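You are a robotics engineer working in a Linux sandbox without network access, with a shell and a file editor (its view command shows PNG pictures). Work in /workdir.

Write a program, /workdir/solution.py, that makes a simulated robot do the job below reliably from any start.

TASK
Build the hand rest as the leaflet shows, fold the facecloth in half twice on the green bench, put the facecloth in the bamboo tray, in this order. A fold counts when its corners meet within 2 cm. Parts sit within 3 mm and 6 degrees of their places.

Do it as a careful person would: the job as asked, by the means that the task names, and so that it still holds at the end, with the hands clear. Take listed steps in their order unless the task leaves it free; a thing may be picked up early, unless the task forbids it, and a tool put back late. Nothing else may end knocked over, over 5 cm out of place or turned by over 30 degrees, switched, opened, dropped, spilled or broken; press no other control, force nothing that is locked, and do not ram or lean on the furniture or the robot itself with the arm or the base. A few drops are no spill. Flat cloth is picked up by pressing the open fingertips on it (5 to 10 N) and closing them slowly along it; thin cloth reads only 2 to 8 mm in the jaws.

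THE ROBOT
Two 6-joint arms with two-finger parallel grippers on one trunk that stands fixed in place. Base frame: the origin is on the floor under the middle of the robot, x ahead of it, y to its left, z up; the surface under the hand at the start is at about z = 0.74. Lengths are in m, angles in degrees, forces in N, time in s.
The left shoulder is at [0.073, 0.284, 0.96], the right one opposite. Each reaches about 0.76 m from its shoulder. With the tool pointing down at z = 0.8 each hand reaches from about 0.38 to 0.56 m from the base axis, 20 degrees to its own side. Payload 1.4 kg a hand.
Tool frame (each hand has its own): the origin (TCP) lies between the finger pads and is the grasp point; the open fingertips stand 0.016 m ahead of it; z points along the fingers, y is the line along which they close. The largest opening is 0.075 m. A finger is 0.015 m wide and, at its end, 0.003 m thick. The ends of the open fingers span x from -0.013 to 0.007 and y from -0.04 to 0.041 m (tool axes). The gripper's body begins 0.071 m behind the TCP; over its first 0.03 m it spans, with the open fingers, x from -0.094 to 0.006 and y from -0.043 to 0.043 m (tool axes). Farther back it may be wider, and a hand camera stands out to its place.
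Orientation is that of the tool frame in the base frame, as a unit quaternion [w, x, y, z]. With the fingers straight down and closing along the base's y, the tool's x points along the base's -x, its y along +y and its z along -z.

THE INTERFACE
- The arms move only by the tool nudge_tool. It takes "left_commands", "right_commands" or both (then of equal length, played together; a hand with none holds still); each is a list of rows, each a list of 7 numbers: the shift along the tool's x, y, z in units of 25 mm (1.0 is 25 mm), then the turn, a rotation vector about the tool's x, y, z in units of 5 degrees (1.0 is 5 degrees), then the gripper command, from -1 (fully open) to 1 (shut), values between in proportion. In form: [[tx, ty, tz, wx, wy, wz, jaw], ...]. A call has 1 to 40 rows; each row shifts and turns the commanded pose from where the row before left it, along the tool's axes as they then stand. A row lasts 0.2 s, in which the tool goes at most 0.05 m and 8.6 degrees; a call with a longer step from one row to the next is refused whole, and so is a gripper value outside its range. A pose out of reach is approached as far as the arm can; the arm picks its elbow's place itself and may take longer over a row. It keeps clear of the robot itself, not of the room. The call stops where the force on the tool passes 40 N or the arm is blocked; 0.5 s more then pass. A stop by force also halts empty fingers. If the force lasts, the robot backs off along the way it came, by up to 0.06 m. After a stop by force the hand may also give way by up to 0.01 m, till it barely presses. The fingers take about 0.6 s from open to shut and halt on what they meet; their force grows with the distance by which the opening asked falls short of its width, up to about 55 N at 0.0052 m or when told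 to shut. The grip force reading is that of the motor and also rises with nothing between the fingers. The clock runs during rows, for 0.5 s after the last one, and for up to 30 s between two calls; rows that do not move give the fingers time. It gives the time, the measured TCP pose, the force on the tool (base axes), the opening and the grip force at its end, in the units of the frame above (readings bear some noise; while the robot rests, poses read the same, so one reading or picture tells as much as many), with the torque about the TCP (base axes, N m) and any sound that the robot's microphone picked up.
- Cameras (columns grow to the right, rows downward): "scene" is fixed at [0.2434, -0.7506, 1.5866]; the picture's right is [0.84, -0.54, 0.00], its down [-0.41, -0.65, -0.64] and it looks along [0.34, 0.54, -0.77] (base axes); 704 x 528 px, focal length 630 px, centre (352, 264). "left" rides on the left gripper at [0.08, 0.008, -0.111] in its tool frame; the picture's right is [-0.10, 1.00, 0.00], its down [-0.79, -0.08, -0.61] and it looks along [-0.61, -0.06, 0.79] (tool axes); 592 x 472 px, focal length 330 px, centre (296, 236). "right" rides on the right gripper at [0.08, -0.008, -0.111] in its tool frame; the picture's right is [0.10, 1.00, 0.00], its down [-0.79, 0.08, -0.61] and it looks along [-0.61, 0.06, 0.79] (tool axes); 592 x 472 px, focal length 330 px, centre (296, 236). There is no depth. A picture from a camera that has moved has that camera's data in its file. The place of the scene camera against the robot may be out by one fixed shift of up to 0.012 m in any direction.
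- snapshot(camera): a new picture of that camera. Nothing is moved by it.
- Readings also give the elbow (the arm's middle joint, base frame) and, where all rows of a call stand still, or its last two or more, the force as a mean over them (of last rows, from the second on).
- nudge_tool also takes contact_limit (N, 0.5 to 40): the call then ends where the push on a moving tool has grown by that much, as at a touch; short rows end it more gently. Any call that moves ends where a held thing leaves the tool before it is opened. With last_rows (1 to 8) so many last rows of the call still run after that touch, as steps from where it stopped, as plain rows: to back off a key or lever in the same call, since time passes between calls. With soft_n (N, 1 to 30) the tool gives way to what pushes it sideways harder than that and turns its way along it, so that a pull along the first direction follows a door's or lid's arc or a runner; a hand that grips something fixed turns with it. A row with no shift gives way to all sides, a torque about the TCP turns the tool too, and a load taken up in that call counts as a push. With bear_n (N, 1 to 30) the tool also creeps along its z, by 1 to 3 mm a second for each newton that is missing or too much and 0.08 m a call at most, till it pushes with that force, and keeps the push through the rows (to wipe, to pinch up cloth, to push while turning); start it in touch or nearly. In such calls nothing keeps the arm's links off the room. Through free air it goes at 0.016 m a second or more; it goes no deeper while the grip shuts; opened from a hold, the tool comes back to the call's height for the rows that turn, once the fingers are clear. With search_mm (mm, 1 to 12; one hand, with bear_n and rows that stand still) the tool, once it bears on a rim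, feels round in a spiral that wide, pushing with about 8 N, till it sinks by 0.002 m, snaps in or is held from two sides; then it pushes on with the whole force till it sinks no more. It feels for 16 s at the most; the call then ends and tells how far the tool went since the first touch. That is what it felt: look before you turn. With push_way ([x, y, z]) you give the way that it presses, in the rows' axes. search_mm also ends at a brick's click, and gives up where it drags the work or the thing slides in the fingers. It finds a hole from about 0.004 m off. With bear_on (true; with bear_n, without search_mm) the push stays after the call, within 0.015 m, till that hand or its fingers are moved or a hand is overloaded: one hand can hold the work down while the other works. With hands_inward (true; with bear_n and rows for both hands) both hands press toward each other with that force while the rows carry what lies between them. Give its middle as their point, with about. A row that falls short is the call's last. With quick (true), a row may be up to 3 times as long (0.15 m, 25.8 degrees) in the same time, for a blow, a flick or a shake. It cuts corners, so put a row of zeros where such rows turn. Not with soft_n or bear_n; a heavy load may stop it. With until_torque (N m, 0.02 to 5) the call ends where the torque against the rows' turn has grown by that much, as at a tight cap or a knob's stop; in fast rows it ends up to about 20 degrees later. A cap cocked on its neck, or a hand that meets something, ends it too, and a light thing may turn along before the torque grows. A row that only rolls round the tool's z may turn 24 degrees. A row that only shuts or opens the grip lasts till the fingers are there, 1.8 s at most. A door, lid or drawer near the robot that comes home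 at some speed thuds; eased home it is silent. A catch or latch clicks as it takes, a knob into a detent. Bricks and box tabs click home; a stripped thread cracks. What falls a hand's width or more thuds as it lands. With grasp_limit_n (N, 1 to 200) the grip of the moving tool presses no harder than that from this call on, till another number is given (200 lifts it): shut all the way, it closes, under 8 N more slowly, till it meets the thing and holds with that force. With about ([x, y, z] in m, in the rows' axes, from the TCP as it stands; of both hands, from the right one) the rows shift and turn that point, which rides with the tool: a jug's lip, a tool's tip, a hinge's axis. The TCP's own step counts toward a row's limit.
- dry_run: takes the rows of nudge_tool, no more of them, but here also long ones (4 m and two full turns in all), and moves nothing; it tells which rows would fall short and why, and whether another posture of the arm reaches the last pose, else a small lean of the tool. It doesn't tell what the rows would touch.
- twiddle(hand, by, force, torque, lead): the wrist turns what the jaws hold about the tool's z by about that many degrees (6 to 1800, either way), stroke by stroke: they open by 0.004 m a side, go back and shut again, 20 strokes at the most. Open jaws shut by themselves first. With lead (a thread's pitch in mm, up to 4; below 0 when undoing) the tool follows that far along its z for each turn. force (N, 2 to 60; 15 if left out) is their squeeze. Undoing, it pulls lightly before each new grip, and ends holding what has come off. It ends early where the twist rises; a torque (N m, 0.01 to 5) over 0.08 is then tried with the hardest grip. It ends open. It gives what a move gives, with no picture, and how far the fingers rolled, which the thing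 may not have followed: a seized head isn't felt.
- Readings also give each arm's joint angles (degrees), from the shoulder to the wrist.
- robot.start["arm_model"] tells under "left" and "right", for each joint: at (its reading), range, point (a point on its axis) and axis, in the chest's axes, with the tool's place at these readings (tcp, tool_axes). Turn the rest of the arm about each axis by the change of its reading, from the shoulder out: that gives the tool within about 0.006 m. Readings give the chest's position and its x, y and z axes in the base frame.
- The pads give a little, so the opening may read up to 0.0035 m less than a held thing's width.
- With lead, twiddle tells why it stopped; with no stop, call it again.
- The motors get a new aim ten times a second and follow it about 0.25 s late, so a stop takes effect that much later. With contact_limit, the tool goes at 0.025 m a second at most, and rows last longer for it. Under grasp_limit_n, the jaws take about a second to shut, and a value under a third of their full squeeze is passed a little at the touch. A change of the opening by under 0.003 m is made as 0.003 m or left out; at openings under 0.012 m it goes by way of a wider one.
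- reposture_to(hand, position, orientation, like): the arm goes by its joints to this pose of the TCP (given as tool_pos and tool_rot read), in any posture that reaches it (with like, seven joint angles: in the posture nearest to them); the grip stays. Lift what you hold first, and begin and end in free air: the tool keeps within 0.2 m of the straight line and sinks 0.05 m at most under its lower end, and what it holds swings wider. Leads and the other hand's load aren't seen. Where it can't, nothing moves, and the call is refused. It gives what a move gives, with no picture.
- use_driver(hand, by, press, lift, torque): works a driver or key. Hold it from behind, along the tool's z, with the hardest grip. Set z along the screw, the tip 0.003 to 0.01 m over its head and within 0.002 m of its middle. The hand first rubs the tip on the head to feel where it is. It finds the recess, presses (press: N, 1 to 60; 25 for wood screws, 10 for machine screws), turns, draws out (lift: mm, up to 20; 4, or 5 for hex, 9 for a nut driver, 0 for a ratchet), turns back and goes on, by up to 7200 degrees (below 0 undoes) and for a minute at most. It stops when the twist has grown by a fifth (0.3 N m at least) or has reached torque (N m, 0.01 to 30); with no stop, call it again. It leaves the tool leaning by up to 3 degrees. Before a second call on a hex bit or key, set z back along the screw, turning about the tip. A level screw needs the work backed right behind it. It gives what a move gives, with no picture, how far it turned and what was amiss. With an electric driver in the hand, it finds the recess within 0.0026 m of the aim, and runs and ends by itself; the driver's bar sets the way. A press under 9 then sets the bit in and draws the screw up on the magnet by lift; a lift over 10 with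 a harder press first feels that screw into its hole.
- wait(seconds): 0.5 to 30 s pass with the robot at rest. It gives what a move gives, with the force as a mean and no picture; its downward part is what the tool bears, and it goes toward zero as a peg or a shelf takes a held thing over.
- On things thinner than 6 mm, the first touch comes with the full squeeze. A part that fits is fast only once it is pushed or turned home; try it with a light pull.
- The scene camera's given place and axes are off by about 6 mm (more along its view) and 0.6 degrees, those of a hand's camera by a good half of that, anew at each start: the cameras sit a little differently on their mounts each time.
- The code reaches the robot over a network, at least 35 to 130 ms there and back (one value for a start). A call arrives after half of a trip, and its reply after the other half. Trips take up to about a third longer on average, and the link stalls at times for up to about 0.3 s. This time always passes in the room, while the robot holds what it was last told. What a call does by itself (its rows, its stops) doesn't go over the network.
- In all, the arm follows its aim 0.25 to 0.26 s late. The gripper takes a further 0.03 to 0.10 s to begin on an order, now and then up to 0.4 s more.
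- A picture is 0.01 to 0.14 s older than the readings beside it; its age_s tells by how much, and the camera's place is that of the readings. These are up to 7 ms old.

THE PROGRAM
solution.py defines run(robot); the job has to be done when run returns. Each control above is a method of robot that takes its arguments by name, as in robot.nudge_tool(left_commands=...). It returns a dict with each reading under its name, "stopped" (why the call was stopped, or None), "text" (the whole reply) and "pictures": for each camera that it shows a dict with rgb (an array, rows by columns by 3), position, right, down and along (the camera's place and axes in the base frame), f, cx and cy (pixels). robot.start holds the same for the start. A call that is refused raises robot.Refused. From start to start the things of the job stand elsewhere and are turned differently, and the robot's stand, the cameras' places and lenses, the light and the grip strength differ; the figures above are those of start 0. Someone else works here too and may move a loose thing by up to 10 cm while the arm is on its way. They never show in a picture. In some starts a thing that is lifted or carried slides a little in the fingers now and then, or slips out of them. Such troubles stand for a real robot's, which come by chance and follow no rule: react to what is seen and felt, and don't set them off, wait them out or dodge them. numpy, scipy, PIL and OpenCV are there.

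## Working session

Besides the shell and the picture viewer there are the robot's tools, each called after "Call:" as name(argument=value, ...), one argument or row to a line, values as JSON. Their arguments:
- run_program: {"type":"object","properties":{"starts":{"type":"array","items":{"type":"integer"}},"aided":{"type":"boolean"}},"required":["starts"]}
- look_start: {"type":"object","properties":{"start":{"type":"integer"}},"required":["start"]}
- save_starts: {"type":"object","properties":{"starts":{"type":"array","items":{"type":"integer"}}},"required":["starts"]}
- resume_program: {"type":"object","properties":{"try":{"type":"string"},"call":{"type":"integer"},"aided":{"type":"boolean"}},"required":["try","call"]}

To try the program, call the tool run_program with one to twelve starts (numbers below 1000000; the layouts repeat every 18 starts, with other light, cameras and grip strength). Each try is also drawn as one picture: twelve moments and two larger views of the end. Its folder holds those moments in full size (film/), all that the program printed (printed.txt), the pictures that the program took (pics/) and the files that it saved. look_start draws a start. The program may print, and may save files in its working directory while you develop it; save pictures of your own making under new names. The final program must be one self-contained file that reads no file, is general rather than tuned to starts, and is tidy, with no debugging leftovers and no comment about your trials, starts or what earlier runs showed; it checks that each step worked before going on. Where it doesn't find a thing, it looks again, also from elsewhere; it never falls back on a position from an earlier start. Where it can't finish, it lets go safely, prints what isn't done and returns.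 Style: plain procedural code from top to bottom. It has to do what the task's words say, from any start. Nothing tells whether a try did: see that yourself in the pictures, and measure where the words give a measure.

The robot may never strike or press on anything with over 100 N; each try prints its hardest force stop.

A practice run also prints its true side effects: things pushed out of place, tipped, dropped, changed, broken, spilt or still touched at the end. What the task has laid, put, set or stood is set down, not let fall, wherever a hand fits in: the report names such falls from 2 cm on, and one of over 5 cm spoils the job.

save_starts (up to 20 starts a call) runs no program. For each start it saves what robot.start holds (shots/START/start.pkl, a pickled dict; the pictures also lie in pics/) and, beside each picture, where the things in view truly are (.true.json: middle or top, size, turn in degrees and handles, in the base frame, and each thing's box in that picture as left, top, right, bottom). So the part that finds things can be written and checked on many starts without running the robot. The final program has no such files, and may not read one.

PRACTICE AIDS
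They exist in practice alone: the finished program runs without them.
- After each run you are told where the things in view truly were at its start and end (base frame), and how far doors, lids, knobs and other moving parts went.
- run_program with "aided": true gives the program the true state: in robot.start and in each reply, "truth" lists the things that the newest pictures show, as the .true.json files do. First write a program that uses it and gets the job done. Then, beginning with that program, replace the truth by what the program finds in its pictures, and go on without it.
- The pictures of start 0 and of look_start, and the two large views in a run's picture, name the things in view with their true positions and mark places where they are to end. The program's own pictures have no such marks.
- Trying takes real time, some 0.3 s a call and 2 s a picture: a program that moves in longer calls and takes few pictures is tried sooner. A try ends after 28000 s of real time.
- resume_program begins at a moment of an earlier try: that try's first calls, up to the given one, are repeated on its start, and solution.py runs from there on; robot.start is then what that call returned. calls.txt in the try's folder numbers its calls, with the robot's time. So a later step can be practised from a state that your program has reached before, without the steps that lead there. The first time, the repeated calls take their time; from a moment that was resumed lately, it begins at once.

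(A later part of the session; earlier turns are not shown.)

```bash
cd /workdir; cat src/i_handle.py
```

```text
# ---------------------------------------------------------------- handling the cloth

SIDE = 0.298
STIFFNESS = np.array([80.0, 80.0, 80.0, 10.0, 10.0, 10.0])
QUARTERS = np.array([[-1, -1, 0], [1, -1, 0], [1, 1, 0], [-1, 1, 0]]) / 2
INSET = 0.022
# How to pinch: the fingers' opening, the inner one's depth beyond the usual, the tool's tilt, the fingertips' height and push,
# the share of the opening by which the hand goes inward while it closes, and the bounds of an opening that shows a good hold.
PINCH = dict(width=0.04, deeper=-0.003, tilt=7, above=0.0, force=7, draw=0.3, least=0.001, most=0.02)
BOTH_LAYERS = dict(PINCH, width=0.046, deeper=0.006, tilt=12, draw=0.45, least=0.0029)
ALL_LAYERS = dict(PINCH, width=0.055, deeper=0.009, tilt=21, draw=0.45, least=0.0055)
TOP_LAYER, LAYER = dict(PINCH, deeper=0.008, tilt=0), 0.005
# How far on and how high a corner goes while the cloth that hangs from it is laid out.
TRAIL = ((-0.02, 0.385), (0.05, 0.35), (0.11, 0.305), (0.19, 0.225), (0.26, 0.135), (0.35, 0.02))
SIDES = dict(left=(1, 3), right=(-1, 0))
# The way each tool faces when it peels a corner, so that its wrist can then turn the corner over.
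FACING = dict(left=way(0), right=way(90))


def tips(T):
    return apply(T, [0, 0, TIP])


def leaning(hand, p, heading, pitch=0.0, roll=0.0):
    """The fingertips at p, the tool leaning outward as little as the arm needs."""
    outward = heading_of(p - S["arm"][hand]["base"])
    upright = down_pose(p, outward + np.clip(wrap(heading - outward), -105, 105), pitch, roll)[:3, :3]
    best = (-np.inf, None)
    for lean in [*range(0, 61, 2), *range(-2, -21, -2)]:
        R = turn(way(outward - 90), lean) @ upright
        T = frame(R, p - TIP * R[:, 2])
        best = min(best, (slack(hand, T), T), key=lambda option: -option[0])
        if best[0] >= 6:
            break
    return best[1]


def bother(hand, p, *attitude):
    """Cost of having the fingertips at p: a tool that has to lean (at the bench it may not), little reach or little room left."""
    T = leaning(hand, p, *attitude) if p[2] > BENCH_Z else down_pose(p, *attitude) @ frame(np.eye(3), -TIP * UP)
    lean = np.degrees(np.linalg.norm(offset(T, down_pose(p, *attitude))[3:]))
    lacks = 0.035 - gap_to(apply(T, OPEN_GRIPPER), *rest_box()), 0.014 - room_for(shifted(T, 0.017 * UP), 0.046)
    return lean ** 2 / 30 + 10 * max(0, 6 + 2 * (p[2] <= BENCH_Z) - slack(hand, T)) + 3000 * np.maximum(lacks, 0).sum()


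def strain(hand, points):
    """How awkward it is for a hand to have its fingertips at these places."""
    r, z = np.linalg.norm((np.asarray(points) - S["arm"][hand]["base"])[..., :2], axis=-1), np.asarray(points)[..., 2] - BENCH_Z
    lean = np.maximum(r - 0.47 + 2 * z * z, 0) * 215 * (1 - z)
    return lean ** 2 / 30 + 3000 * np.maximum(0.26 - r, 0) + 3000 * np.maximum(0.23 - np.asarray(points)[..., 0], 0)


def beyond(points, T, size):
    """How far these places lie outside the footprint of a box."""
    return (np.abs(apply(inverse(T), points)[..., :2]) - np.array(size[:2]) / 2).max(-1)


def crowding(points):
    """Cost of cloth at these places (the last but one axis) for lying off the free bench or near other things."""
    at = cells(points)
    inside = sample(cv2.distanceTransform(S["free"], cv2.DIST_L2, 3) * MAP_STEP, at, nearest=True)
    lacks = [0.025 - inside, 0.035 - sample(S["distance"], at), 0.035 - beyond(points, tray(), TRAY_SIZE),
             0.08 - beyond(points, seat_pose(BRIDGE), SIZE["bridge"])]
    return 5000 * np.maximum(lacks, 0).max(-1).sum(0) + 60 * (inside == 0).sum(-1)


def squares():
    """Corners of many places for the spread cloth (near right, far right, far left, near left) and the cost of each."""
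    xs, ys, yaws = (a.ravel() for a in np.meshgrid(np.arange(0.3, 0.56, 0.01), np.arange(-0.2, 0.5, 0.01), np.arange(-45, 6, 5)))
    turns = Rotation.from_rotvec(np.outer(np.radians(yaws), UP)).as_matrix()
    corners = np.einsum("nij,kj->nki", turns, SIDE * QUARTERS) + np.column_stack([xs, ys, 0 * xs + CLOTH_Z])[:, None]
    cost = crowding(np.concatenate([corners + s * (np.roll(corners, 1, 1) - corners) for s in (0, 0.25, 0.5, 0.75)], 1))
    cost += 2000 * np.maximum(0.26 - corners[:, :, 0], 0).sum(1) + 2 * strain("right", corners[:, 0]) + 2 * np.maximum(yaws, 0)
    return corners, cost + strain("right", corners[:, :2]).sum(1) + strain("left", corners[:, 2:]).sum(1)


def four_corners(cloth):
    """The outline's outermost points along the two crossed lines on which it is longest, counterclockwise."""
    reach = cloth["outline"] @ np.array([way(heading) for heading in range(0, 360, 2)]).T
    first = reach.max(0).reshape(4, -1).sum(0).argmax()
    return cloth["outline"][reach.argmax(0)[first::45]]


def room_for(T, width):
    """How far the gripper at T keeps from the bench and all that stands on it."""
    at = apply(T, gripper_points(width))
    return min(clearance(at, obstacles()), (sample(S["distance"], cells(at)) + 0.2 * (at[:, 2] - BENCH_Z)).min() - 0.025)


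def plan_pinch(hand, corner, inward, swing, leeway=10, grip=PINCH, beside=None, toward=None):
    """Cost and pose of the best way to set one fingertip on the cloth's corner and the other, lower one outside it on the bench.
    swing: degrees between the way inward and that of the closing; beside: the other hand's pose; toward: a side for the tool to face."""
    spot = corner + (0.026 + 0.005 * abs(swing) / 45) * inward + grip["deeper"] * way(heading_of(inward) + swing)
    tilt, plans = np.radians(grip["tilt"]), []
    for off in (d for d in range(-leeway, leeway + 1, 10) if abs(swing + d) < 56):
        closing = heading_of(inward) + swing + off
        p = np.array([*spot[:2], BENCH_Z + grip["above"]]) + grip["width"] / 2 * (np.sin(tilt) * UP - np.cos(tilt) * way(closing))
        for heading in (closing + 90, closing - 90):
            for pitch in range(-25, 41, 5) if toward is None or way(heading) @ toward > 0 else ():
                R = turn(way(closing - 90), grip["tilt"]) @ down_pose(p, heading, pitch)[:3, :3]
                T = frame(R, p - TIP * R[:, 2])
                reach = min(slack(hand, T), slack(hand, shifted(T, 0.06 * UP)) + 3)
                plans.append((off * off / 60 + abs(pitch) + 15 * max(0, 8 - reach) + 0.03 * abs(joints(hand, T)[0][5]), T))
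    best = (np.inf, None)
    for cost, T in sorted(plans, key=lambda plan: plan[0]):
        if cost < best[0]:
            room = room_for(shifted(T, 0.017 * UP), grip["width"] + 0.01)
            if beside is not None:
                room = min(room, *[apart({hand: shifted(T, lift * UP), other(hand): beside}) + 0.002 for lift in (0, 0.03, 0.07)])
            best = min(best, (cost + 1e4 * max(0, 0.012 - room), T), key=lambda plan: plan[0])
    return best


def apart(poses):
    """The gap between the two arms."""
    clouds = []
    for hand, T in poses.items():
        links, axes = joint_axes(hand, T)
        parts = ((apply(T, gripper_points(0.045)), 0.01), (walk(links[2:5], 0.03)[0], 0.05), (walk(links[1:3], 0.03)[0], 0.07),
                 (links[4] - np.outer([0.025, 0.05], axes[4]), 0.06))
        clouds.append(np.vstack([np.column_stack([points, np.full(len(points), radius)]) for points, radius in parts]))
    a, b = clouds
    return (np.linalg.norm(a[:, None, :3] - b[:, :3], axis=2) - a[:, None, 3] - b[:, 3]).min()


def hover(hand, T):
    """Go above a pinch and look."""
    above = leaning(hand, tips(T) + 0.07 * UP, heading_of(-T[:3, 0]))
    travel(hand, shifted(T, 0.07 * UP) if slack(hand, shifted(T, 0.07 * UP)) > 0 else above, width=MAX_OPENING, speed=0.25)
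    return look(hand)


def outermost(view, p, inward, reach=0.05, margin=0.0):
    """The cloth's outermost point near p in this picture; None if the cloth does not end there, or within margin of what is hidden."""
    cloth = cloth_in(chart(view))
    if not cloth:
        return None
    off = cloth["outline"] - p
    best = cloth["outline"][(off @ inward + 0.25 * np.linalg.norm(off, axis=1) + 9 * (np.linalg.norm(off, axis=1) > reach)).argmin()]
    cut_off = (np.linalg.norm(cloth["hidden"] - best, axis=1) < margin).any()
    return best if np.linalg.norm(best - p) < reach - 0.005 and not cut_off else None


def pressing(hand, force):
    """The command under which the soft arm presses this much harder with its fingertips, without sliding."""
    points, axes = joint_axes(hand, pose(hand))
    torques = (np.cross(tips(pose(hand)) - points, -force * UP) * axes).sum(1)
    return bent(hand, S["aim"][hand], torques / STIFFNESS)


def push(hand):
    return S["now"][hand + "_contact_force"][2]


def touch(hand, T):
    """Come down on T till the fingertips bear lightly; gives the command under which they would just not, or None if they do not get there."""
    for height in (0.025, 0.012, 0.010):
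        if height > 0.01 or np.linalg.norm((tips(here(hand)) - tips(T))[:2]) > 0.002:
            correct(hand, shifted(T, height * UP))
    if np.linalg.norm(tips(here(hand)) - tips(T)) > 0.03:
        return None
    free, sag = push(hand), inverse(pose(hand)) @ S["aim"][hand]
    for step in ((tips(here(hand)) - tips(T))[2] + 0.002, 0.005, 0.005, 0.006, 0.006, 0.006):
        before = pose(hand)[2, 3]
        move(hand, shifted(S["aim"][hand], -step * UP), speed=0.04)
        if push(hand) > max(free, 0) + 1.5 and before - pose(hand)[2, 3] < step - 0.0025:
            break
    return pose(hand) @ sag


def pinch(hand, T, inward, grip):
    """Press the open fingertips on the cloth, close them slowly and lift a little; True if the cloth is held.
    Meanwhile the hand goes inward and sinks, so that the outer finger slides along the bench."""
    closing, width, force = T[:3, 1] * np.sign(T[:3, 1] @ inward), grip["width"], grip["force"]
    slide = width * (grip["draw"] * closing * [1, 1, 0] - 0.3 * closing[2] * UP)
    S["jaw"][hand] = width
    unloaded = touch(hand, T)
    if unloaded is None:
        return False
    log('  touched', hand, mm(tips(here(hand)) - tips(T)), round(push(hand), 1))  #dev
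    S.setdefault('touch', {})[hand] = (here(hand), grip, force, S['truth'], inward)  #dev
    light, touched, lacking = S["aim"][hand], pose(hand), force - push(hand)
    if lacking > 0:
        move(hand, pressing(hand, max(lacking, 1.5)), speed=0.04)
    elif lacking < -2:
        light = blend(unloaded, light, force / push(hand))
        move(hand, light, speed=0.04)
    stages = np.linspace(0, 1, 8)[1:]
    play({hand: [shifted(S["aim"][hand], s * slide) for s in stages]}, {hand: width * (1 - stages)})
    set_jaws(hand, 0.0)
    log('  shut', hand, mm(tips(here(hand)) - tips(T)), S['now'][hand + '_contact_force'], opening(hand))  #dev
    if opening(hand) > grip["most"]:
        move(hand, shifted(light, pose(hand)[:3, 3] - touched[:3, 3]), speed=0.05)
        return False
    if opening(hand) < 0.003 and grip["tilt"] < 11 and not grip["above"]:
        feel_bench(hand, BENCH_Z + 0.001)
    eased = shifted(light, pose(hand)[:3, 3] - touched[:3, 3])
    move(hand, eased, shifted(eased, 0.01 * UP), speed=0.05)
    return opening(hand) > grip["least"]


def holds_cloth(hand):
    return opening(hand) > 0.001


def escape(hand, path):
    """How far each of these commands has to give way, aside or upward, to keep the gripper off the hand rest, and which way."""
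    clouds, (B, size) = [apply(true_pose(hand, T), gripper_points(0.05)) for T in path], rest_box()
    tip = apply(inverse(B), tips(path[np.argmin([gap_to(cloud, B, size) for cloud in clouds])]))
    aside = B[:3, :3] @ unit((tip - np.clip(tip, -np.array(size) / 2, np.array(size) / 2)) * [1, 1, 0])
    return min((([next((d for d in np.arange(0, 0.15, 0.003) if gap_to(cloud + d * v, B, size) > 0.014), 0.15) for cloud in clouds], v)
                for v in (aside, UP)), key=lambda option: max(option[0]))


def glide(legs, speed, widths=None):
    """Move the hands through their commanded poses, giving way wherever a gripper would come near the hand rest."""
    paths = route(legs, speed)
    for hand, path in paths.items():
        needs, away = escape(hand, path)
        if max(needs): log('  STEERED', hand, mm([max(needs), needs[-1]]), away.round(1))  #dev
        rows = np.arange(len(path))
        shifts = np.minimum((needs - 0.008 * np.abs(rows - rows[:, None])).max(1), 0.008 * (rows + 1))
        paths[hand] = [shifted(T, d * away) for T, d in zip(path, shifts)]
    return play(paths, widths and {hand: np.linspace(*widths[hand], len(path)) for hand, path in paths.items()})


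def let_go(hands, onward=(0, 0, 0), sweep_by=0.015, width=0.04):
    """Open the fingers and lift them off the cloth; onward: the way in which the held edge is to fall."""
    if not hands:
        return
    aims = {hand: true_pose(hand, S["aim"][hand]) for hand in hands}
    aside = {hand: T[:3, 1] * np.sign(T[:3, 1] @ onward) for hand, T in aims.items()}

    def moved(hand, more=0.0):
        shift = width / 2 * aside[hand] * [1, 1, np.sign(aside[hand][2])] + more
        return reading_for(hand, within_reach(hand, shifted(aims[hand], shift)))
    glide({hand: [moved(hand)] for hand in hands}, 0.04, {hand: np.maximum([0.012, width], S["jaw"][hand]) for hand in hands})
    cshow('opened')  #dev
    glide({hand: [moved(hand, sweep_by * np.array(onward) + z * UP) for z in (0.02, 0.065)] for hand in hands}, 0.07)
    for hand in hands:
        rise(hand, aims[hand][2, 3] + 0.04 - here(hand)[2, 3])


def make_room(poses):
    """The commands for these poses, with two tools tilted away from each other about their fingertips as far as the arms need."""
    best = {hand: reading_for(hand, T) for hand, T in poses.items()}
    if len(poses) < 2:
        return best
    across = np.cross(UP, tips(poses["left"]) - tips(poses["right"]))
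    for tilt, axis in ((tilt, axis) for tilt in range(3, 25, 3) for axis in (across, way(180))):
        if apart(best) > 0.006:
            break
        turns = {hand: turn(axis, SIDES[hand][0] * tilt) for hand in HANDS}
        tilted = {hand: frame(turns[hand], tips(T) - turns[hand] @ tips(T)) @ T for hand, T in poses.items()}
        best = max(best, {hand: reading_for(hand, T if slack(hand, T) > 2 else poses[hand]) for hand, T in tilted.items()}, key=apart)
    if tilt > 3: log('  room', tilt, round(1000 * apart(best)))  #dev
    return best


def stand(hand, p, *attitude):
    """The pose for a stop on the way, moved off the hand rest if need be."""
    T = leaning(hand, p, *attitude)
    (need,), away = escape(hand, [reading_for(hand, T)])
    if need: log('  MOVED', hand, mm([need]), away.round(1))  #dev
    return leaning(hand, p + need * away, *attitude) if need else T


def carry(paths, speed=0.1):
    """Take the fingertips of each hand through its places, each with the tool's attitude; True if all went well.
    A place that an arm does not reach is left out."""
    stages = [make_room({hand: stand(hand, *stop) for hand, stop in zip(paths, stops)}) for stops in zip(*paths.values())]
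    while stages:
< truncated lines 275-286 >
...n places.items() if holds_cloth(hand)], default=0)
        if height > 0.03:
            ahead = np.clip(0.5 - max(p[0] for p in places.values()), 0, 0.8 * height)
            carry({hand: [(np.array([p[0] + s * ahead, p[1], CLOTH_Z + z]), facing(hand)) for s, z in ((0.4, 0.8 * height), (1, 0.02))]
                   for hand, p in places.items()})
    let_go(hands)


def facing(hand):
    """The heading of a hand's tool, were it stood upright."""
    R = here(hand)[:3, :3]
    return heading_of(-Rotation.align_vectors([-UP], [R[:, 2]])[0].as_matrix() @ R[:, 0])


def target_for(corners, inertia=1500):
    """The square to spread the cloth on, as a place for each of its corners; inertia weighs the way there."""
    places, cost = squares()
    ways = np.array([((places - np.roll(corners, -k, 0)) ** 2).sum((1, 2)) for k in range(4)])
    total = cost + inertia * ways.min(0)
    for _ in range(12):
        best = total.argmin()
        if plan_pair(places[best])[0] < 50:
            break
        total += 15 * (np.linalg.norm(places - places[best], axis=2).max(1) < 0.035)
    log('target', places[best].mean(0)[:2], 'cost', round(cost[best]), 'of', round(cost.min()))  #dev
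    return np.roll(places[best], ways[:, best].argmin(), 0)


def seize(hand, corner, inward, swings, leeway=10, grip=PINCH, beside=None, toward=None):
    """Find a corner of the cloth from above and pinch it, trying each swing in turn.
    Gives by how much this hand saw it off the given place, or None if it holds nothing."""
    off = np.zeros(3)
    for swing, (harder, steeper) in zip(swings, ((0, 0), (2, 3), (2, -2))):
        tried = dict(grip, force=grip["force"] + harder, tilt=grip["tilt"] + steeper)

        def plan():
            return plan_pinch(hand, corner + off, inward, swing, leeway, tried, None if beside is None else shifted(beside, off), toward)
        cost, T = plan()
        seen = outermost(hover(hand, T), corner + off, inward) if cost < 200 else None
        log('  seize', hand, round(cost), None if seen is None else mm(seen - corner)[:2])  #dev
        if seen is None:
            break
        T, off = shifted(T, seen - corner - off), seen - corner
        if room_for(shifted(T, 0.017 * UP), grip["width"]) < 0.008 or slack(hand, T) < 3:
            cost, T = plan()
            log('  replanned', round(cost))  #dev
        if cost < 130:
            if pinch(hand, T, way(heading_of(inward) + swing), tried):
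                return off
            let_go([hand], -inward, 0.0)
    return None


def stroke(hand, start, end, layers=1):
    """Fingertip places and headings along a straight stroke over the bench."""
    points = [(start + s * (end - start)) * [1, 1, 0] + (BENCH_Z + LAYER * layers - 0.002) * UP for s in np.linspace(0, 1, 5)]
    return [(p, heading_of(p - S["arm"][hand]["base"])) for p in points]


def stroke_cost(hand, start, end):
    return sum(bother(hand, *stop) for stop in stroke(hand, start, end)[::2])


def pull(hand, start, end, layers=1):
    """Set the shut fingertips on the cloth and slide it along the bench."""
    park(other(hand))
    poses = [leaning(hand, *stop) for stop in stroke(hand, start, end, layers)]
    travel(hand, leaning(hand, tips(poses[0]) + 0.07 * UP, heading_of(-poses[0][:3, 0])), width=0.0, speed=0.25)
    if touch(hand, poses[0]) is not None:
        press = (S["aim"][hand] - reading_for(hand, poses[0]))[2, 3] - 0.002
        glide({hand: [shifted(reading_for(hand, T), press * UP) for T in poses]}, 0.07)
        log('  pulled', hand, mm(press * UP)[2], mm(tips(here(hand)) - end), S['now'][hand + '_contact_force'])  #dev
    rise(hand, 0.05)


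def spot_on(cloth, corner, margin=0.018):
    """The place nearest to a corner that lies well on the cloth."""
    spots = places(np.argwhere(cv2.erode(cloth["mask"], disc(margin)))[:, ::-1])
    return spots[np.linalg.norm(spots - corner, axis=1).argmin()] if len(spots) else cloth["middle"]


def dragged(cloth, start, shift):
    """How the cloth moves as a whole when it is drawn along at one place."""
    T = np.eye(4)
    for _ in range(5):
        p, arm = apply(T, start), T[:3, :3] @ (start - cloth["middle"])
        R = turn(UP, np.degrees(np.cross(arm, shift / 5)[2] / (arm @ arm + cloth["area"] / 6)))
        T = frame(R, p + shift / 5 - R @ p) @ T
    return T


def shove(cloth, fault, layers=1):
    """Draw the cloth along by its leading edge so that fault, a cost of the way it moves, gets least; gives where it then lies."""
    plans, rim = [], cloth["outline"][::len(cloth["outline"]) // 16]
    for outward in range(0, 360, 30):
        start = spot_on(cloth, cloth["middle"] + 0.3 * way(outward), 0.018 + 0.004 * layers)
        for shift in (length * way(outward + swing) for length in (0.04, 0.08, 0.13) for swing in (-75, -50, -25, 0, 25, 50, 75)):
            T = dragged(cloth, start, shift)
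            plans.append((fault(T) + 100 * np.linalg.norm(shift), T, start, start + shift))
    best = (np.inf,)
    for cost, T, start, end in sorted(plans, key=lambda plan: plan[0])[:60]:
        cost += crowding(apply(T, rim)) / 2 if cost < best[0] else 0
        for hand in HANDS if cost < best[0] else ():
            best = min(best, (cost + stroke_cost(hand, start, end) / 8, T, hand, start, end), key=lambda plan: plan[0])
    log('shove', round(fault(np.eye(4))), '->', round(fault(best[1])), round(best[0]), best[2], best[3][:2].round(2), best[4][:2].round(2))  #dev
    pull(*best[2:], layers)
    return apply(best[1], cloth["middle"])


def axes_of(corners):
    """The directions ahead and to the left along the sides of a four-cornered piece."""
    ahead, left = corners[1] + corners[2] - corners[0] - corners[3], corners[2] + corners[3] - corners[0] - corners[1]
    ahead = unit(unit(ahead) + np.cross(unit(left), UP))
    return ahead, np.cross(UP, ahead)


def in_order(corners, ahead=-20):
    """The corners as near right, far right, far left and near left."""
    return max((np.roll(corners, k, 0) for k in range(4)), key=lambda c: axes_of(c)[0] @ way(ahead))


def plan_pair(corners):
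    """Cost of pinching the two near corners from the front, and the right hand's pose for it."""
    ahead, left = axes_of(corners)
    guess = leaning("right", corners[0] + INSET * left, heading_of(left), 20)
    first, T = plan_pinch("left", corners[3], unit(ahead - left), 45, beside=guess, toward=left)
    second, T = plan_pinch("right", corners[0], unit(ahead + left), -45, beside=T)
    log('pair', round(first), round(second), 'yaw', round(heading_of(ahead)))  #dev
    return first + second, T


def seize_pair(corners, swings, beside, **options):
    """Pinch both near corners; gives by how much each hand saw its own off its place, or None with both hands empty.
    beside: where the second hand is going to be; options: how each hand is to pinch, in the order of the hands."""
    ahead, left = axes_of(corners)
    offs = {}
    park(list(options)[1])
    for hand in options:
        side, near = SIDES[hand]
        off = seize(hand, corners[near], unit(ahead - side * left), side * np.array(swings), beside=beside, **options[hand])
        if off is None:
            return let_go(list(offs), -ahead, 0.0)
        offs[hand], beside = off, shifted(here(hand), -off)
    return offs


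def twist(hand, inward, goal):
    """The turn of a hand that brings the finger that stood inward on the cloth to the side of goal."""
    closing = here(hand)[:3, 1]
    return wrap(heading_of(goal) - heading_of(closing * np.sign(closing @ inward)))


def lay_out(square, width, twists, offs):
    """Lift the cloth by the two held corners till it hangs free, and lay it out on the square."""
    ahead, left = axes_of(square)
    rise, lay = {}, {}
    for hand, (side, _) in SIDES.items():
        start, heading, middle = tips(here(hand)), facing(hand), square.mean(0) + side * width / 2 * left + offs.get(hand, 0) / 2
        outward = heading_of(middle - S["arm"][hand]["base"])
        turned = np.clip(wrap(heading - outward) + twists[hand], -110, 110) - wrap(heading - outward)
        pitch = -10 * side * way(heading + turned) @ left
        top = middle - 0.185 * ahead + 0.305 * UP
        rise[hand] = [(start + (top - start) * [s ** 2, s ** 2, s], heading + s * turned, pitch) for s in np.linspace(0, 1, 7)[1:]]
        lay[hand] = [(middle + s * ahead + z * UP, heading + turned, pitch)
                     for s, z in ((-0.165, 0.28), (-0.115, 0.255), (-0.07, 0.225), (-0.01, 0.165), (0.045, 0.105), (0.1, 0.045), (0.135, 0.008))]
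        log('  turn', hand, round(heading), round(turned))  #dev
    if carry(rise, 0.12) or any(map(holds_cloth, HANDS)) and tips(here("left"))[2] > CLOTH_Z + 0.15:
        cshow('hung')  #dev
        if carry(lay, 0.1):
            return let_go(HANDS, ahead)
    set_down(HANDS)


def hang_and_lay(corners):
    """Pinch the cloth's near corners and lay it out anew; gives where it then lies."""
    (ahead, left), square = axes_of(corners), in_order(target_for(corners, 0))
    offs = seize_pair(corners, (45, 0, -45), plan_pair(corners)[1], left={}, right={})
    if not offs:
        return corners.mean(0)
    cshow('gripped')  #dev
    width = min(np.linalg.norm(corners[0] - corners[3]) + 0.01, SIDE) - 2 * INSET - 0.004
    lay_out(square, width, {hand: twist(hand, ahead - side * left, axes_of(square)[0]) for hand, (side, _) in SIDES.items()}, offs)
    return square.mean(0)


def is_flat(cloth, corners):
    """Whether the cloth is spread, with both of its near corners free."""
    size, near = np.sqrt(cloth["area"]), corners[[0, 3]]
    log('shape', mm(np.linalg.norm(corners - np.roll(corners, 1, 0), axis=1)[:3]), mm(np.linalg.norm(near - cloth["middle"], axis=1)), 'area', round(size * 1000))  #dev
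    return size > SIDE - 0.009 and np.linalg.norm(near[0] - near[1]) > size - 0.012 and np.linalg.norm(near - cloth["middle"], axis=1).min() > 0.2


def stretch(cloth, corners):
    """Draw the corner that most needs it outward; gives where the cloth then lies."""
    goals, plans = target_for(corners), []
    for corner, goal, weight in zip(corners, goals, (1, 0.3, 0.3, 1)):
        inward, start = unit(cloth["middle"] - corner), spot_on(cloth, corner)
        need = weight * ((corner - goal) @ inward + 0.5 * np.linalg.norm(goal - corner))
        for hand in HANDS:
            cost = stroke_cost(hand, start, start + goal - corner) / 8000 + 0.01 * (hand != nearest_hand(cloth["middle"]))
            plans.append((cost - need, hand, start, start + goal - corner))
    log('pull', [round(1000 * p[0]) for p in plans], *[np.round(x[:2], 2) for x in min(plans, key=lambda plan: plan[0])[2:]])  #dev
    pull(*min(plans, key=lambda plan: plan[0])[1:])
    return (cloth["middle"] + goals.mean(0)) / 2


def present(cloth, corners):
    """Move the cloth as a whole so that a long side of it lies where both hands can take it; gives where it then lies."""
    square, sides = in_order(target_for(corners, 0)), []
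    goal, along = (square[0] + square[3]) / 2 + 0.02 * axes_of(square)[0], heading_of(square[0] - square[3])
    for turned in (np.roll(corners, k, 0) for k in range(4)):
        middle, side = (turned[0] + turned[3]) / 2, turned[0] - turned[3]
        there = (turned - middle) @ turn(UP, along - heading_of(side)).T + goal
        sides.append((min(plan_pair(there)[0], 200) - 1000 * min(np.linalg.norm(side), 0.26), middle, side))

    def fault(T):
        return min(cost + 700 * np.linalg.norm(apply(T, middle) - goal) + abs(wrap(heading_of(T[:3, :3] @ side) - along)) for cost, middle, side in sides)
    return shove(cloth, fault)


def peel(hand, corner, inward, layers, beside=None):
    """Pinch only the top layer at a corner of the folded cloth, trying anew where the hold is too thick; True if something is held."""
    top = dict(TOP_LAYER, above=LAYER * layers, most=0.0044)
    grips = [top, dict(top, deeper=0.022, force=5), dict(top, width=0.03, force=4), dict(top, most=0.02)] if layers > 1 else [PINCH] * 2
    for grip in grips:
        held = seize(hand, corner, inward, (0,), 40, grip, beside, FACING[hand]) is not None
        log('PEEL', hand, layers, grips.index(grip), held, opening(hand)); cshow('peeled')  #dev
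        if held:
            break
    return held


def shake_out(hand, cloth):
    """Hang the cloth by the top layer of a corner, so that it falls open, and lay it out; gives where it then lies."""
    corners = in_order(four_corners(cloth))
    corner = corners[SIDES[hand][1]]
    park(other(hand))
    log('SHAKE')  #dev
    if not peel(hand, corner, unit(cloth["middle"] - corner), 2):
        return cloth["middle"]
    square = in_order(target_for(corners, 0))
    start, near = tips(here(hand)), square[SIDES[hand][1]]
    onward = unit(square.mean(0) - near)
    path = [start + [0, 0, 0.1], (start + near) / 2 + 0.3 * UP] + [near + s * onward + z * UP for s, z in TRAIL]
    if carry({hand: [(p, facing(hand)) for p in path]}, 0.13):
        let_go([hand], onward)
    else:
        set_down([hand])
    return square.mean(0)


def reopen(cloth, layers):
    """Take the two uppermost corners of the strip or the packet, one in each hand, and lay the cloth out; gives where it then lies."""
    corners = box_of(cloth)
    (ahead, left), square = axes_of(corners), in_order(target_for(corners, 0))
    corner, face, aside = (corners[0], 1, 0.2 * left) if layers == 2 else (corners[1], -1, 0.14 * left - 0.11 * ahead)
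    inward = unit(left + face * ahead)
    park("right")
    log('REOPEN', layers)  #dev
    if not peel("left", corner, inward, layers):
        return cloth["middle"]
    start, twists = tips(here("left")), dict(left=twist("left", inward, left) + 90 * face)
    path = [(start + s * aside + z * UP, facing("left")) for s, z in ((0.05, 0.04), (0.4, 0.09), (1, 0.08))]
    if carry({"left": path}) and peel("right", corner, inward, layers - 1, here("left")):
        lay_out(square, SIDE - 2 * INSET - 0.015, dict(twists, right=twist("right", inward, face * ahead)), {})
        return square.mean(0)
    set_down(["left"])
    return cloth["middle"]


def fetch(cloth, hands, grip, hold=0.0):
    """Slide the packet till these hands reach its open side, at its corners or this far from them; gives the cloth."""
    for _ in range(2):
        corners = box_of(cloth)
        ahead, left = axes_of(corners)
        spot, inward, leeway = (corners[1] - hold * ahead, left, 10) if hold else (corners[1], unit(left - ahead), 30)

        def cost(shift):
            costs = [plan_pinch(hand, spot + shift, inward, 0, leeway, grip, None, None if hold else FACING[hand])[0] for hand in hands]
            return max(costs) + 300 * np.linalg.norm(shift)
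        if cost(np.zeros(3)) < 90:
            break
        goals = corners + min((np.array([x, y, 0]) for x in (0, -0.05, -0.1) for y in (-0.08, -0.04, 0, 0.04)), key=cost)
        cloth = survey(shove(cloth, lambda T: 2000 * np.linalg.norm(apply(T, corners) - goals, axis=1).mean(), 4))
    return cloth
```

```bash
cd /workdir; cat src/i_then_fold.py; sed -n 270,290p src/i_handle.py
```

```text
# ---------------------------------------------------------------- folding

# The first fold has its frame (x ahead, y left) at the near right corner of the strip that it makes. Its path: how far to the left
# and how high the held edge goes. ENDS: where the fingertips end, from the corners that they meet. The upper layer is laid
# a centimetre ahead of the lower one, which the longer way round the second crease then uses up.
LAY = ((0.005, 0.28), (0.055, 0.255), (0.098, 0.225), (0.155, 0.165), (0.2, 0.105), (0.16, 0.09))
ROLLS = dict(left=-20, right=30)
ENDS = dict(left=np.array([0.004, 0.012, 0.015]), right=np.array([0.025, 0.013, 0.015]))
# The second fold: the hands' height while they roll the crease on, the crease's radius, and how far from the far edge it is to stop.
# HIDDEN: how far to the right the strip's edge lies where the hand's camera loses it.
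ROLLING, CREASE, HALF, HIDDEN = 0.066, 0.014, 0.157, 0.05


def box_of(cloth):
    """The corners of the least rectangle round the cloth, in order."""
    box = cv2.boxPoints(cv2.minAreaRect(cloth["outline"][:, :2].astype(np.float32))).astype(float)
    box = np.column_stack([box, np.full(4, CLOTH_Z)])
    return in_order(box if np.cross(box[1] - box[0], box[2] - box[1])[2] > 0 else box[::-1], 5)


def stops_of(F, out, z, width=SIDE - 2 * INSET):
    """Each hand's place and attitude in the first fold, with the held edge this far to the left and this high."""
    return {hand: (apply(F, [(SIDE + side * width) / 2, out, z]), heading_of(F[:3, 0]), 0, ROLLS[hand]) for hand, (side, _) in SIDES.items()}


def plan_drag(F):
    """Cost and length of the best pull toward the robot for a strip that lies at F, so that its far end is within easy reach."""
    yaw, best = heading_of(F[:3, 0]), (np.inf, 0.0)
    for drag in np.arange(0, 0.151, 0.015):
        far = F @ frame(np.eye(3), [SIDE - drag, 0, 0])
        cost = 3200 * drag ** 2 + bother("right", apply(far, [-0.015, INSET, 0.02]), yaw + 90, 30)
        if cost < best[0]:
            cost += bother("right", apply(far, [0.02, INSET, 0.04]), yaw + 90, 30) + bother("right", far[:3, 3], yaw + 45, 0, 17)
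            best = min(best, (cost + bother("left", apply(far, [-0.015, SIDE / 2 - INSET, 0.02]), yaw - 90, 35), drag))
    return best


def strip_cost(F):
    """How awkward it is to make the first fold at F, and then the second."""
    yaw = heading_of(F[:3, 0])
    cost = crowding(apply(F, [(a, b, 0) for a in np.linspace(0, SIDE, 5) for b in (0, 0.2)])) + 0.05 * (yaw - 5) ** 2
    for out, z in ((-0.015, 0.305), (0.195, 0.105), (0.0, 0.01)):
        stops = stops_of(F, out, z)
        cost += sum(bother(hand, *stop) for hand, stop in stops.items())
        cost += 4000 * max(0, 0.015 - apart({hand: leaning(hand, *stop) for hand, stop in stops.items()}))
    cost += 2 * bother("left", apply(F, [-0.005, 0.13, -0.005]), yaw - 90, 35, 12) + 2 * bother("right", apply(F, [0, 0.01, -0.005]), yaw + 90, 30, -12)
    return cost + plan_drag(F)[0]


def strip_place():
    """The best frame for the first fold, found in steps of a centimetre and five degrees."""
    known = {}

    def place(x, y, yaw):
        return frame(turn(UP, 5 * yaw), [0.01 * x, 0.01 * y, CLOTH_Z])

    def cost(step):
        if step not in known:
            known[step] = strip_cost(place(*step)) + 25 * max(0, 30 - step[0])
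        return known[step]
    best = min([(x, y, 1) for x in (30, 33) for y in (-2, 4, 10, 16)], key=cost)
    for _ in range(20):
        best = min([best] + [tuple(best + sign * np.array(d)) for sign in (1, -1) for d in ((1, 0, 0), (0, 1, 0), (0, 0, 1), (1, 1, 0), (0, 1, -1))], key=cost)
    log('strip', np.array(best), round(cost(best)), np.round(plan_drag(place(*best)), 3))  #dev
    return place(*best)


def hang(F, offs):
    """Lift the held edge till the cloth hangs free and swing it to where the first fold begins; gives the hands' distance, or None."""
    starts = {hand: tips(here(hand)) - offs[hand] for hand in HANDS}
    line, width = heading_of(starts["left"] - starts["right"]), np.linalg.norm((starts["left"] - starts["right"])[:2])
    ends, paths = stops_of(F, -0.018, 0.305, width), {hand: [] for hand in HANDS}
    for s, t in ((0.02, 0), (0.1, 0), (0.25, 0), (0.6, 0), (0.9, 0), (1, 0.2), (1, 0.4), (1, 0.6), (1, 0.8), (1, 1)):
        p = starts["right"] + (ends["right"][0] - starts["right"]) * [t, t, s]
        across = way(line + t * wrap(heading_of(F[:3, 0]) - line))
        for hand, (_, heading, pitch, roll) in ends.items():
            paths[hand].append((p + offs[hand] + width * across * (hand == "left"), facing(hand) + t * wrap(heading - facing(hand)), pitch, t * roll))
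    return width if carry(paths, 0.12) else None


def come_down(ends):
    """Bring the fingertips of both hands to these places, as nearly as the cloth between them allows."""
    line = unit(ends["left"] - ends["right"])
    for _ in range(2):
        lacks = {hand: end - tips(here(hand)) for hand, end in ends.items()}
        pull = max((lacks["left"] - lacks["right"]) @ line / 2, 0) * line
        glide({hand: [shifted(S["aim"][hand], lack - SIDES[hand][0] * pull)] for hand, lack in lacks.items()}, 0.04)
    log('  miss', [(mm(ends[hand] - tips(here(hand))).tolist(), opening(hand)) for hand in ends])  #dev
    cshow('over'); snap('right', 'landing')  #dev


def land_first(F, offs):
    """Bring the held corners down on the lower ones, which each hand looks at while it can see its own; False if the near one is not seen.
    A corner that is not seen is taken to lie as far ahead of its usual place as the other."""
    ahead, left, stops = F[:3, 0], F[:3, 1], stops_of(F, 0, 0)
    usual = {hand: apply(F, [(SIDE - 0.008) * (hand == "left"), 0.01, 0]) + offs[hand] for hand in HANDS}
    marks, sighted, inward = dict(usual), {}, dict(left=unit(2.2 * left - ahead), right=unit(left + ahead))
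    for hands, reach, back, z in ((["left"], 0.1, 0.083, 0.06), (HANDS, 0.075, 0.03, 0.04), (["right"], 0.05, 0.009, 0.016), (["right"], 0.025, 0, 0)):
        seen = {hand: outermost(look(hand), marks[hand], inward[hand], reach, 0.004) for hand in hands}
        log('  marks', {hand[0]: (None if p is None else mm(F[:3, :3].T @ (p - usual[hand]))[:2].round().tolist(), opening(hand)) for hand, p in seen.items()})  #dev
        sighted.update({hand: p for hand, p in seen.items() if p is not None})
        moved = next(((p - usual[hand]) @ ahead for hand, p in sighted.items()), 0)
        marks = {hand: sighted.get(hand, usual[hand] + moved * ahead) for hand in HANDS}
        ends = {hand: mark + F[:3, :3] @ ENDS[hand] for hand, mark in marks.items()}
        ends["right"] += 0.5 * np.clip((marks["right"] - usual["right"]) @ left, 0, 0.04) * left
        if back and not carry({hand: [(end + back * left + z * UP, *stops[hand][1:])] for hand, end in ends.items()}, 0.07):
            return False
    if "right" in sighted:
        come_down(ends)
    return "right" in sighted


def first_fold(cloth):
    """Hang the spread cloth by its near corners, swing it a quarter round, lay half of it out to the left and bring the rest back
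    over it, so that a strip lies lengthwise ahead; gives where it then lies."""
    corners, F = in_order(four_corners(cloth)), strip_place()
    options = dict(toward=axes_of(corners)[1])
    offs = seize_pair(corners, (45, 45, 35), plan_pair(corners)[1], left=options, right=options)
    if not offs:
        return cloth["middle"]
    cshow('pinched')  #dev
    for _ in range(3):
        width = hang(F, offs)
        cshow('hang')  #dev
        rows = [stops_of(F, out, z, width or 0) for out, z in LAY]
        if not (width and carry({hand: [(stops[hand][0] + offs[hand], *stops[hand][1:]) for stops in rows] for hand in HANDS}, 0.09)):
            break
        cshow('laid')  #dev
        if land_first(F, offs):
            let_go(HANDS, -F[:3, 1])
            return apply(F, [SIDE / 2, SIDE / 4, 0])
        if not all(map(holds_cloth, HANDS)):
            break
    set_down(HANDS)
    return apply(F, [SIDE / 2, SIDE / 4, 0])


def under(hand, heading):
    """A frame on the cloth beneath a hand's fingertips."""
    return frame(turn(UP, heading), tips(here(hand)) * [1, 1, 0] + CLOTH_Z * UP)


def see_crease(F):
    """How far the strip's far edge lies ahead of F and of the crease behind it, and its right edge; each None if it is not seen."""
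    view = look("right")
    snap('left', 'crease')  #dev
    cloth, eye = cloth_in(chart(view)), apply(inverse(F), view["T"][:3, 3])
    far, rear = (cloth and border(cloth, F, *side) for side in ((0, -0.01, 0.06), (180, -0.08, 0.01)))
    side = cloth and border(cloth, F, -90, 0.03 - rear[0] if rear else -0.06, far[0] - 0.015 if far else 0.015)
    if not (far and rear):
        log('  nocrease', far, rear, side)  #dev
        return far and far[0], None, side
    slant = np.arctan2(eye[0] + rear[0], eye[2])
    length = far[0] + rear[0] - CREASE * (np.tan(slant) + 1 / np.cos(slant) - np.pi / 2)
    log('  crease z %d far %d/%d rear %d/%d D %d' % (1000 * (tips(here('right'))[2] - CLOTH_Z), 1000 * far[0], far[1], 1000 * rear[0], rear[1], 1000 * length), side and 'side %d/%d' % (1000 * side[0], side[1]), opening('left'), opening('right'))  #dev
    return far[0], length, side


def land_second(heading, across, inset, attitudes):
    """Roll the crease on till it halves the strip, then lay the held end on the far one; False if the crease is not seen or the hold is lost.
    across: the way from the right hand to the left one; inset: how far from the right edge the right hand holds."""
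    def step(F, ahead, left, z):
        ends = dict(right=apply(F, [ahead, left, z]), left=apply(F, across + [ahead, left, z]))
        lags = {hand: tips(S["aim"][hand]) - tips(pose(hand)) for hand in HANDS}
        return carry({hand: [(end + lags[hand], *attitudes[hand])] for hand, end in ends.items()}, 0.06) and ends

    def aside(side, at):
        return inset - 0.005 - (side[0] - at * np.tan(np.radians(side[1])) if side else HIDDEN)
    for gain in (1.5, 2, 2, 2, 2):
        F = under("right", heading)
        far, length, side = see_crease(F)
        if length is None:
            if not step(F, 0.01, 0, ROLLING - 0.01):
                return False
            continue
        lacking = max(min(length - HALF, (far - 0.064) / gain), 0)
        if lacking < 0.003:
            break
        if not step(F, gain * lacking, aside(side, gain * lacking), ROLLING):
            return False
    if length is None:
        return False
    left = aside(side, far)
    if not step(F, 2 * lacking + 0.018, left, 0.036):
        return False
    cshow('low')  #dev
    end, F = apply(F, [far, left, 0]), under("right", heading)
    side, end = see_crease(F)[2], apply(inverse(F), end)
    ends = step(F, end[0] - 0.032, np.clip(aside(side, end[0]), end[1] - 0.008, end[1] + 0.008) if side else end[1], 0.02)
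    if ends:
        come_down(ends)
    return bool(ends)


def second_fold(cloth):
    """Pinch both layers at the strip's two near corners, draw it nearer and take them over onto the far ones; gives where it then lies."""
    corners = box_of(cloth)
    ahead, left = axes_of(corners)
    drag = plan_drag(frame(turn(UP, heading_of(ahead)), corners[0]))[1]
    beside = leaning("left", corners[3] + 0.01 * ahead - 0.03 * left, heading_of(-left), 35)
    offs = seize_pair(corners, (45, 45, 45), beside, right=dict(toward=left, leeway=0, grip=BOTH_LAYERS),
                      left=dict(toward=-left, leeway=0, grip=dict(BOTH_LAYERS, least=0.001)))
    if not offs:
        return cloth["middle"]
    cshow('pinched')  #dev
    starts = {hand: under(hand, 0)[:3, 3] for hand in HANDS}
    held = cloth_in(chart(look("right")))
    edge = held and border(held, under("right", heading_of(ahead)), -90, 0.035, 0.12)
    inset = np.clip(edge[0] - 0.05 * np.tan(np.radians(edge[1])), 0.005, 0.04) if edge else INSET
    attitudes = {hand: (heading_of(-side * left), np.degrees(np.arcsin(-side * here(hand)[:3, 2] @ left))) for hand, (side, _) in SIDES.items()}
    far = corners[1] + offs["right"] * [1, 1, 0] - max(drag - 0.03, 0) * ahead
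    length = (far - starts["right"]) @ ahead
    lift = [(0, 0.04 + 0.3 * drag), (0, 0.055 + drag)] if drag else [(0.01, 0.025), (0.05, 0.06)]
    arc = lift + [(max(length - 0.19, 0), 0.075 + 0.35 * drag), (length - 0.15, 0.1), (length - 0.125, 0.095), (length - 0.105, ROLLING + 0.004)]
    across = np.array([(offs["left"] - offs["right"]) @ ahead, (starts["left"] - starts["right"]) @ left + 0.005, 0])
    log('  drag', drag, round(length, 3), mm(across), [round(a[1]) for a in attitudes.values()], 'inset', mm([inset]), edge)  #dev
    laid = carry({hand: [(starts[hand] + s * ahead + z * UP, *attitudes[hand]) for s, z in arc] for hand in HANDS}, 0.08)
    cshow('laid')  #dev
    if laid and land_second(heading_of(ahead), across, inset, attitudes):
        let_go(HANDS, ahead)
    else:
        set_down(HANDS)
    return far - SIDE / 4 * (ahead - left)
def carry(paths, speed=0.1):
    """Take the fingertips of each hand through its places, each with the tool's attitude; True if all went well.
    A place that an arm does not reach is left out."""
    stages = [make_room({hand: stand(hand, *stop) for hand, stop in zip(paths, stops)}) for stops in zip(*paths.values())]
    while stages:
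        reply = glide({hand: [stage[hand] for stage in stages] for hand in paths}, speed)
        gaps = [sum(np.linalg.norm(tips(stage[hand]) - tips(pose(hand))) for hand in paths) for stage in stages]
        stages = stages[np.argmin(gaps) + 1:] if reply["short"] and all(map(holds_cloth, paths)) else []
    arrived = all(np.linalg.norm(tips(here(hand)) - path[-1][0]) < 0.04 for hand, path in paths.items())
    return arrived and not reply["stopped"] and all(map(holds_cloth, paths))


def set_down(hands):
    """Lower what is held to the bench, drawing it away from the bench's near edge, and let it go."""
    for _ in range(2):
        places = {hand: tips(here(hand)) for hand in hands}
        height = max([p[2] - CLOTH_Z for hand, p in places.items() if holds_cloth(hand)], default=0)
        if height > 0.03:
            ahead = np.clip(0.5 - max(p[0] for p in places.values()), 0, 0.8 * height)
            carry({hand: [(np.array([p[0] + s * ahead, p[1], CLOTH_Z + z]), facing(hand)) for s, z in ((0.4, 0.8 * height), (1, 0.02))]
                   for hand, p in places.items()})
```

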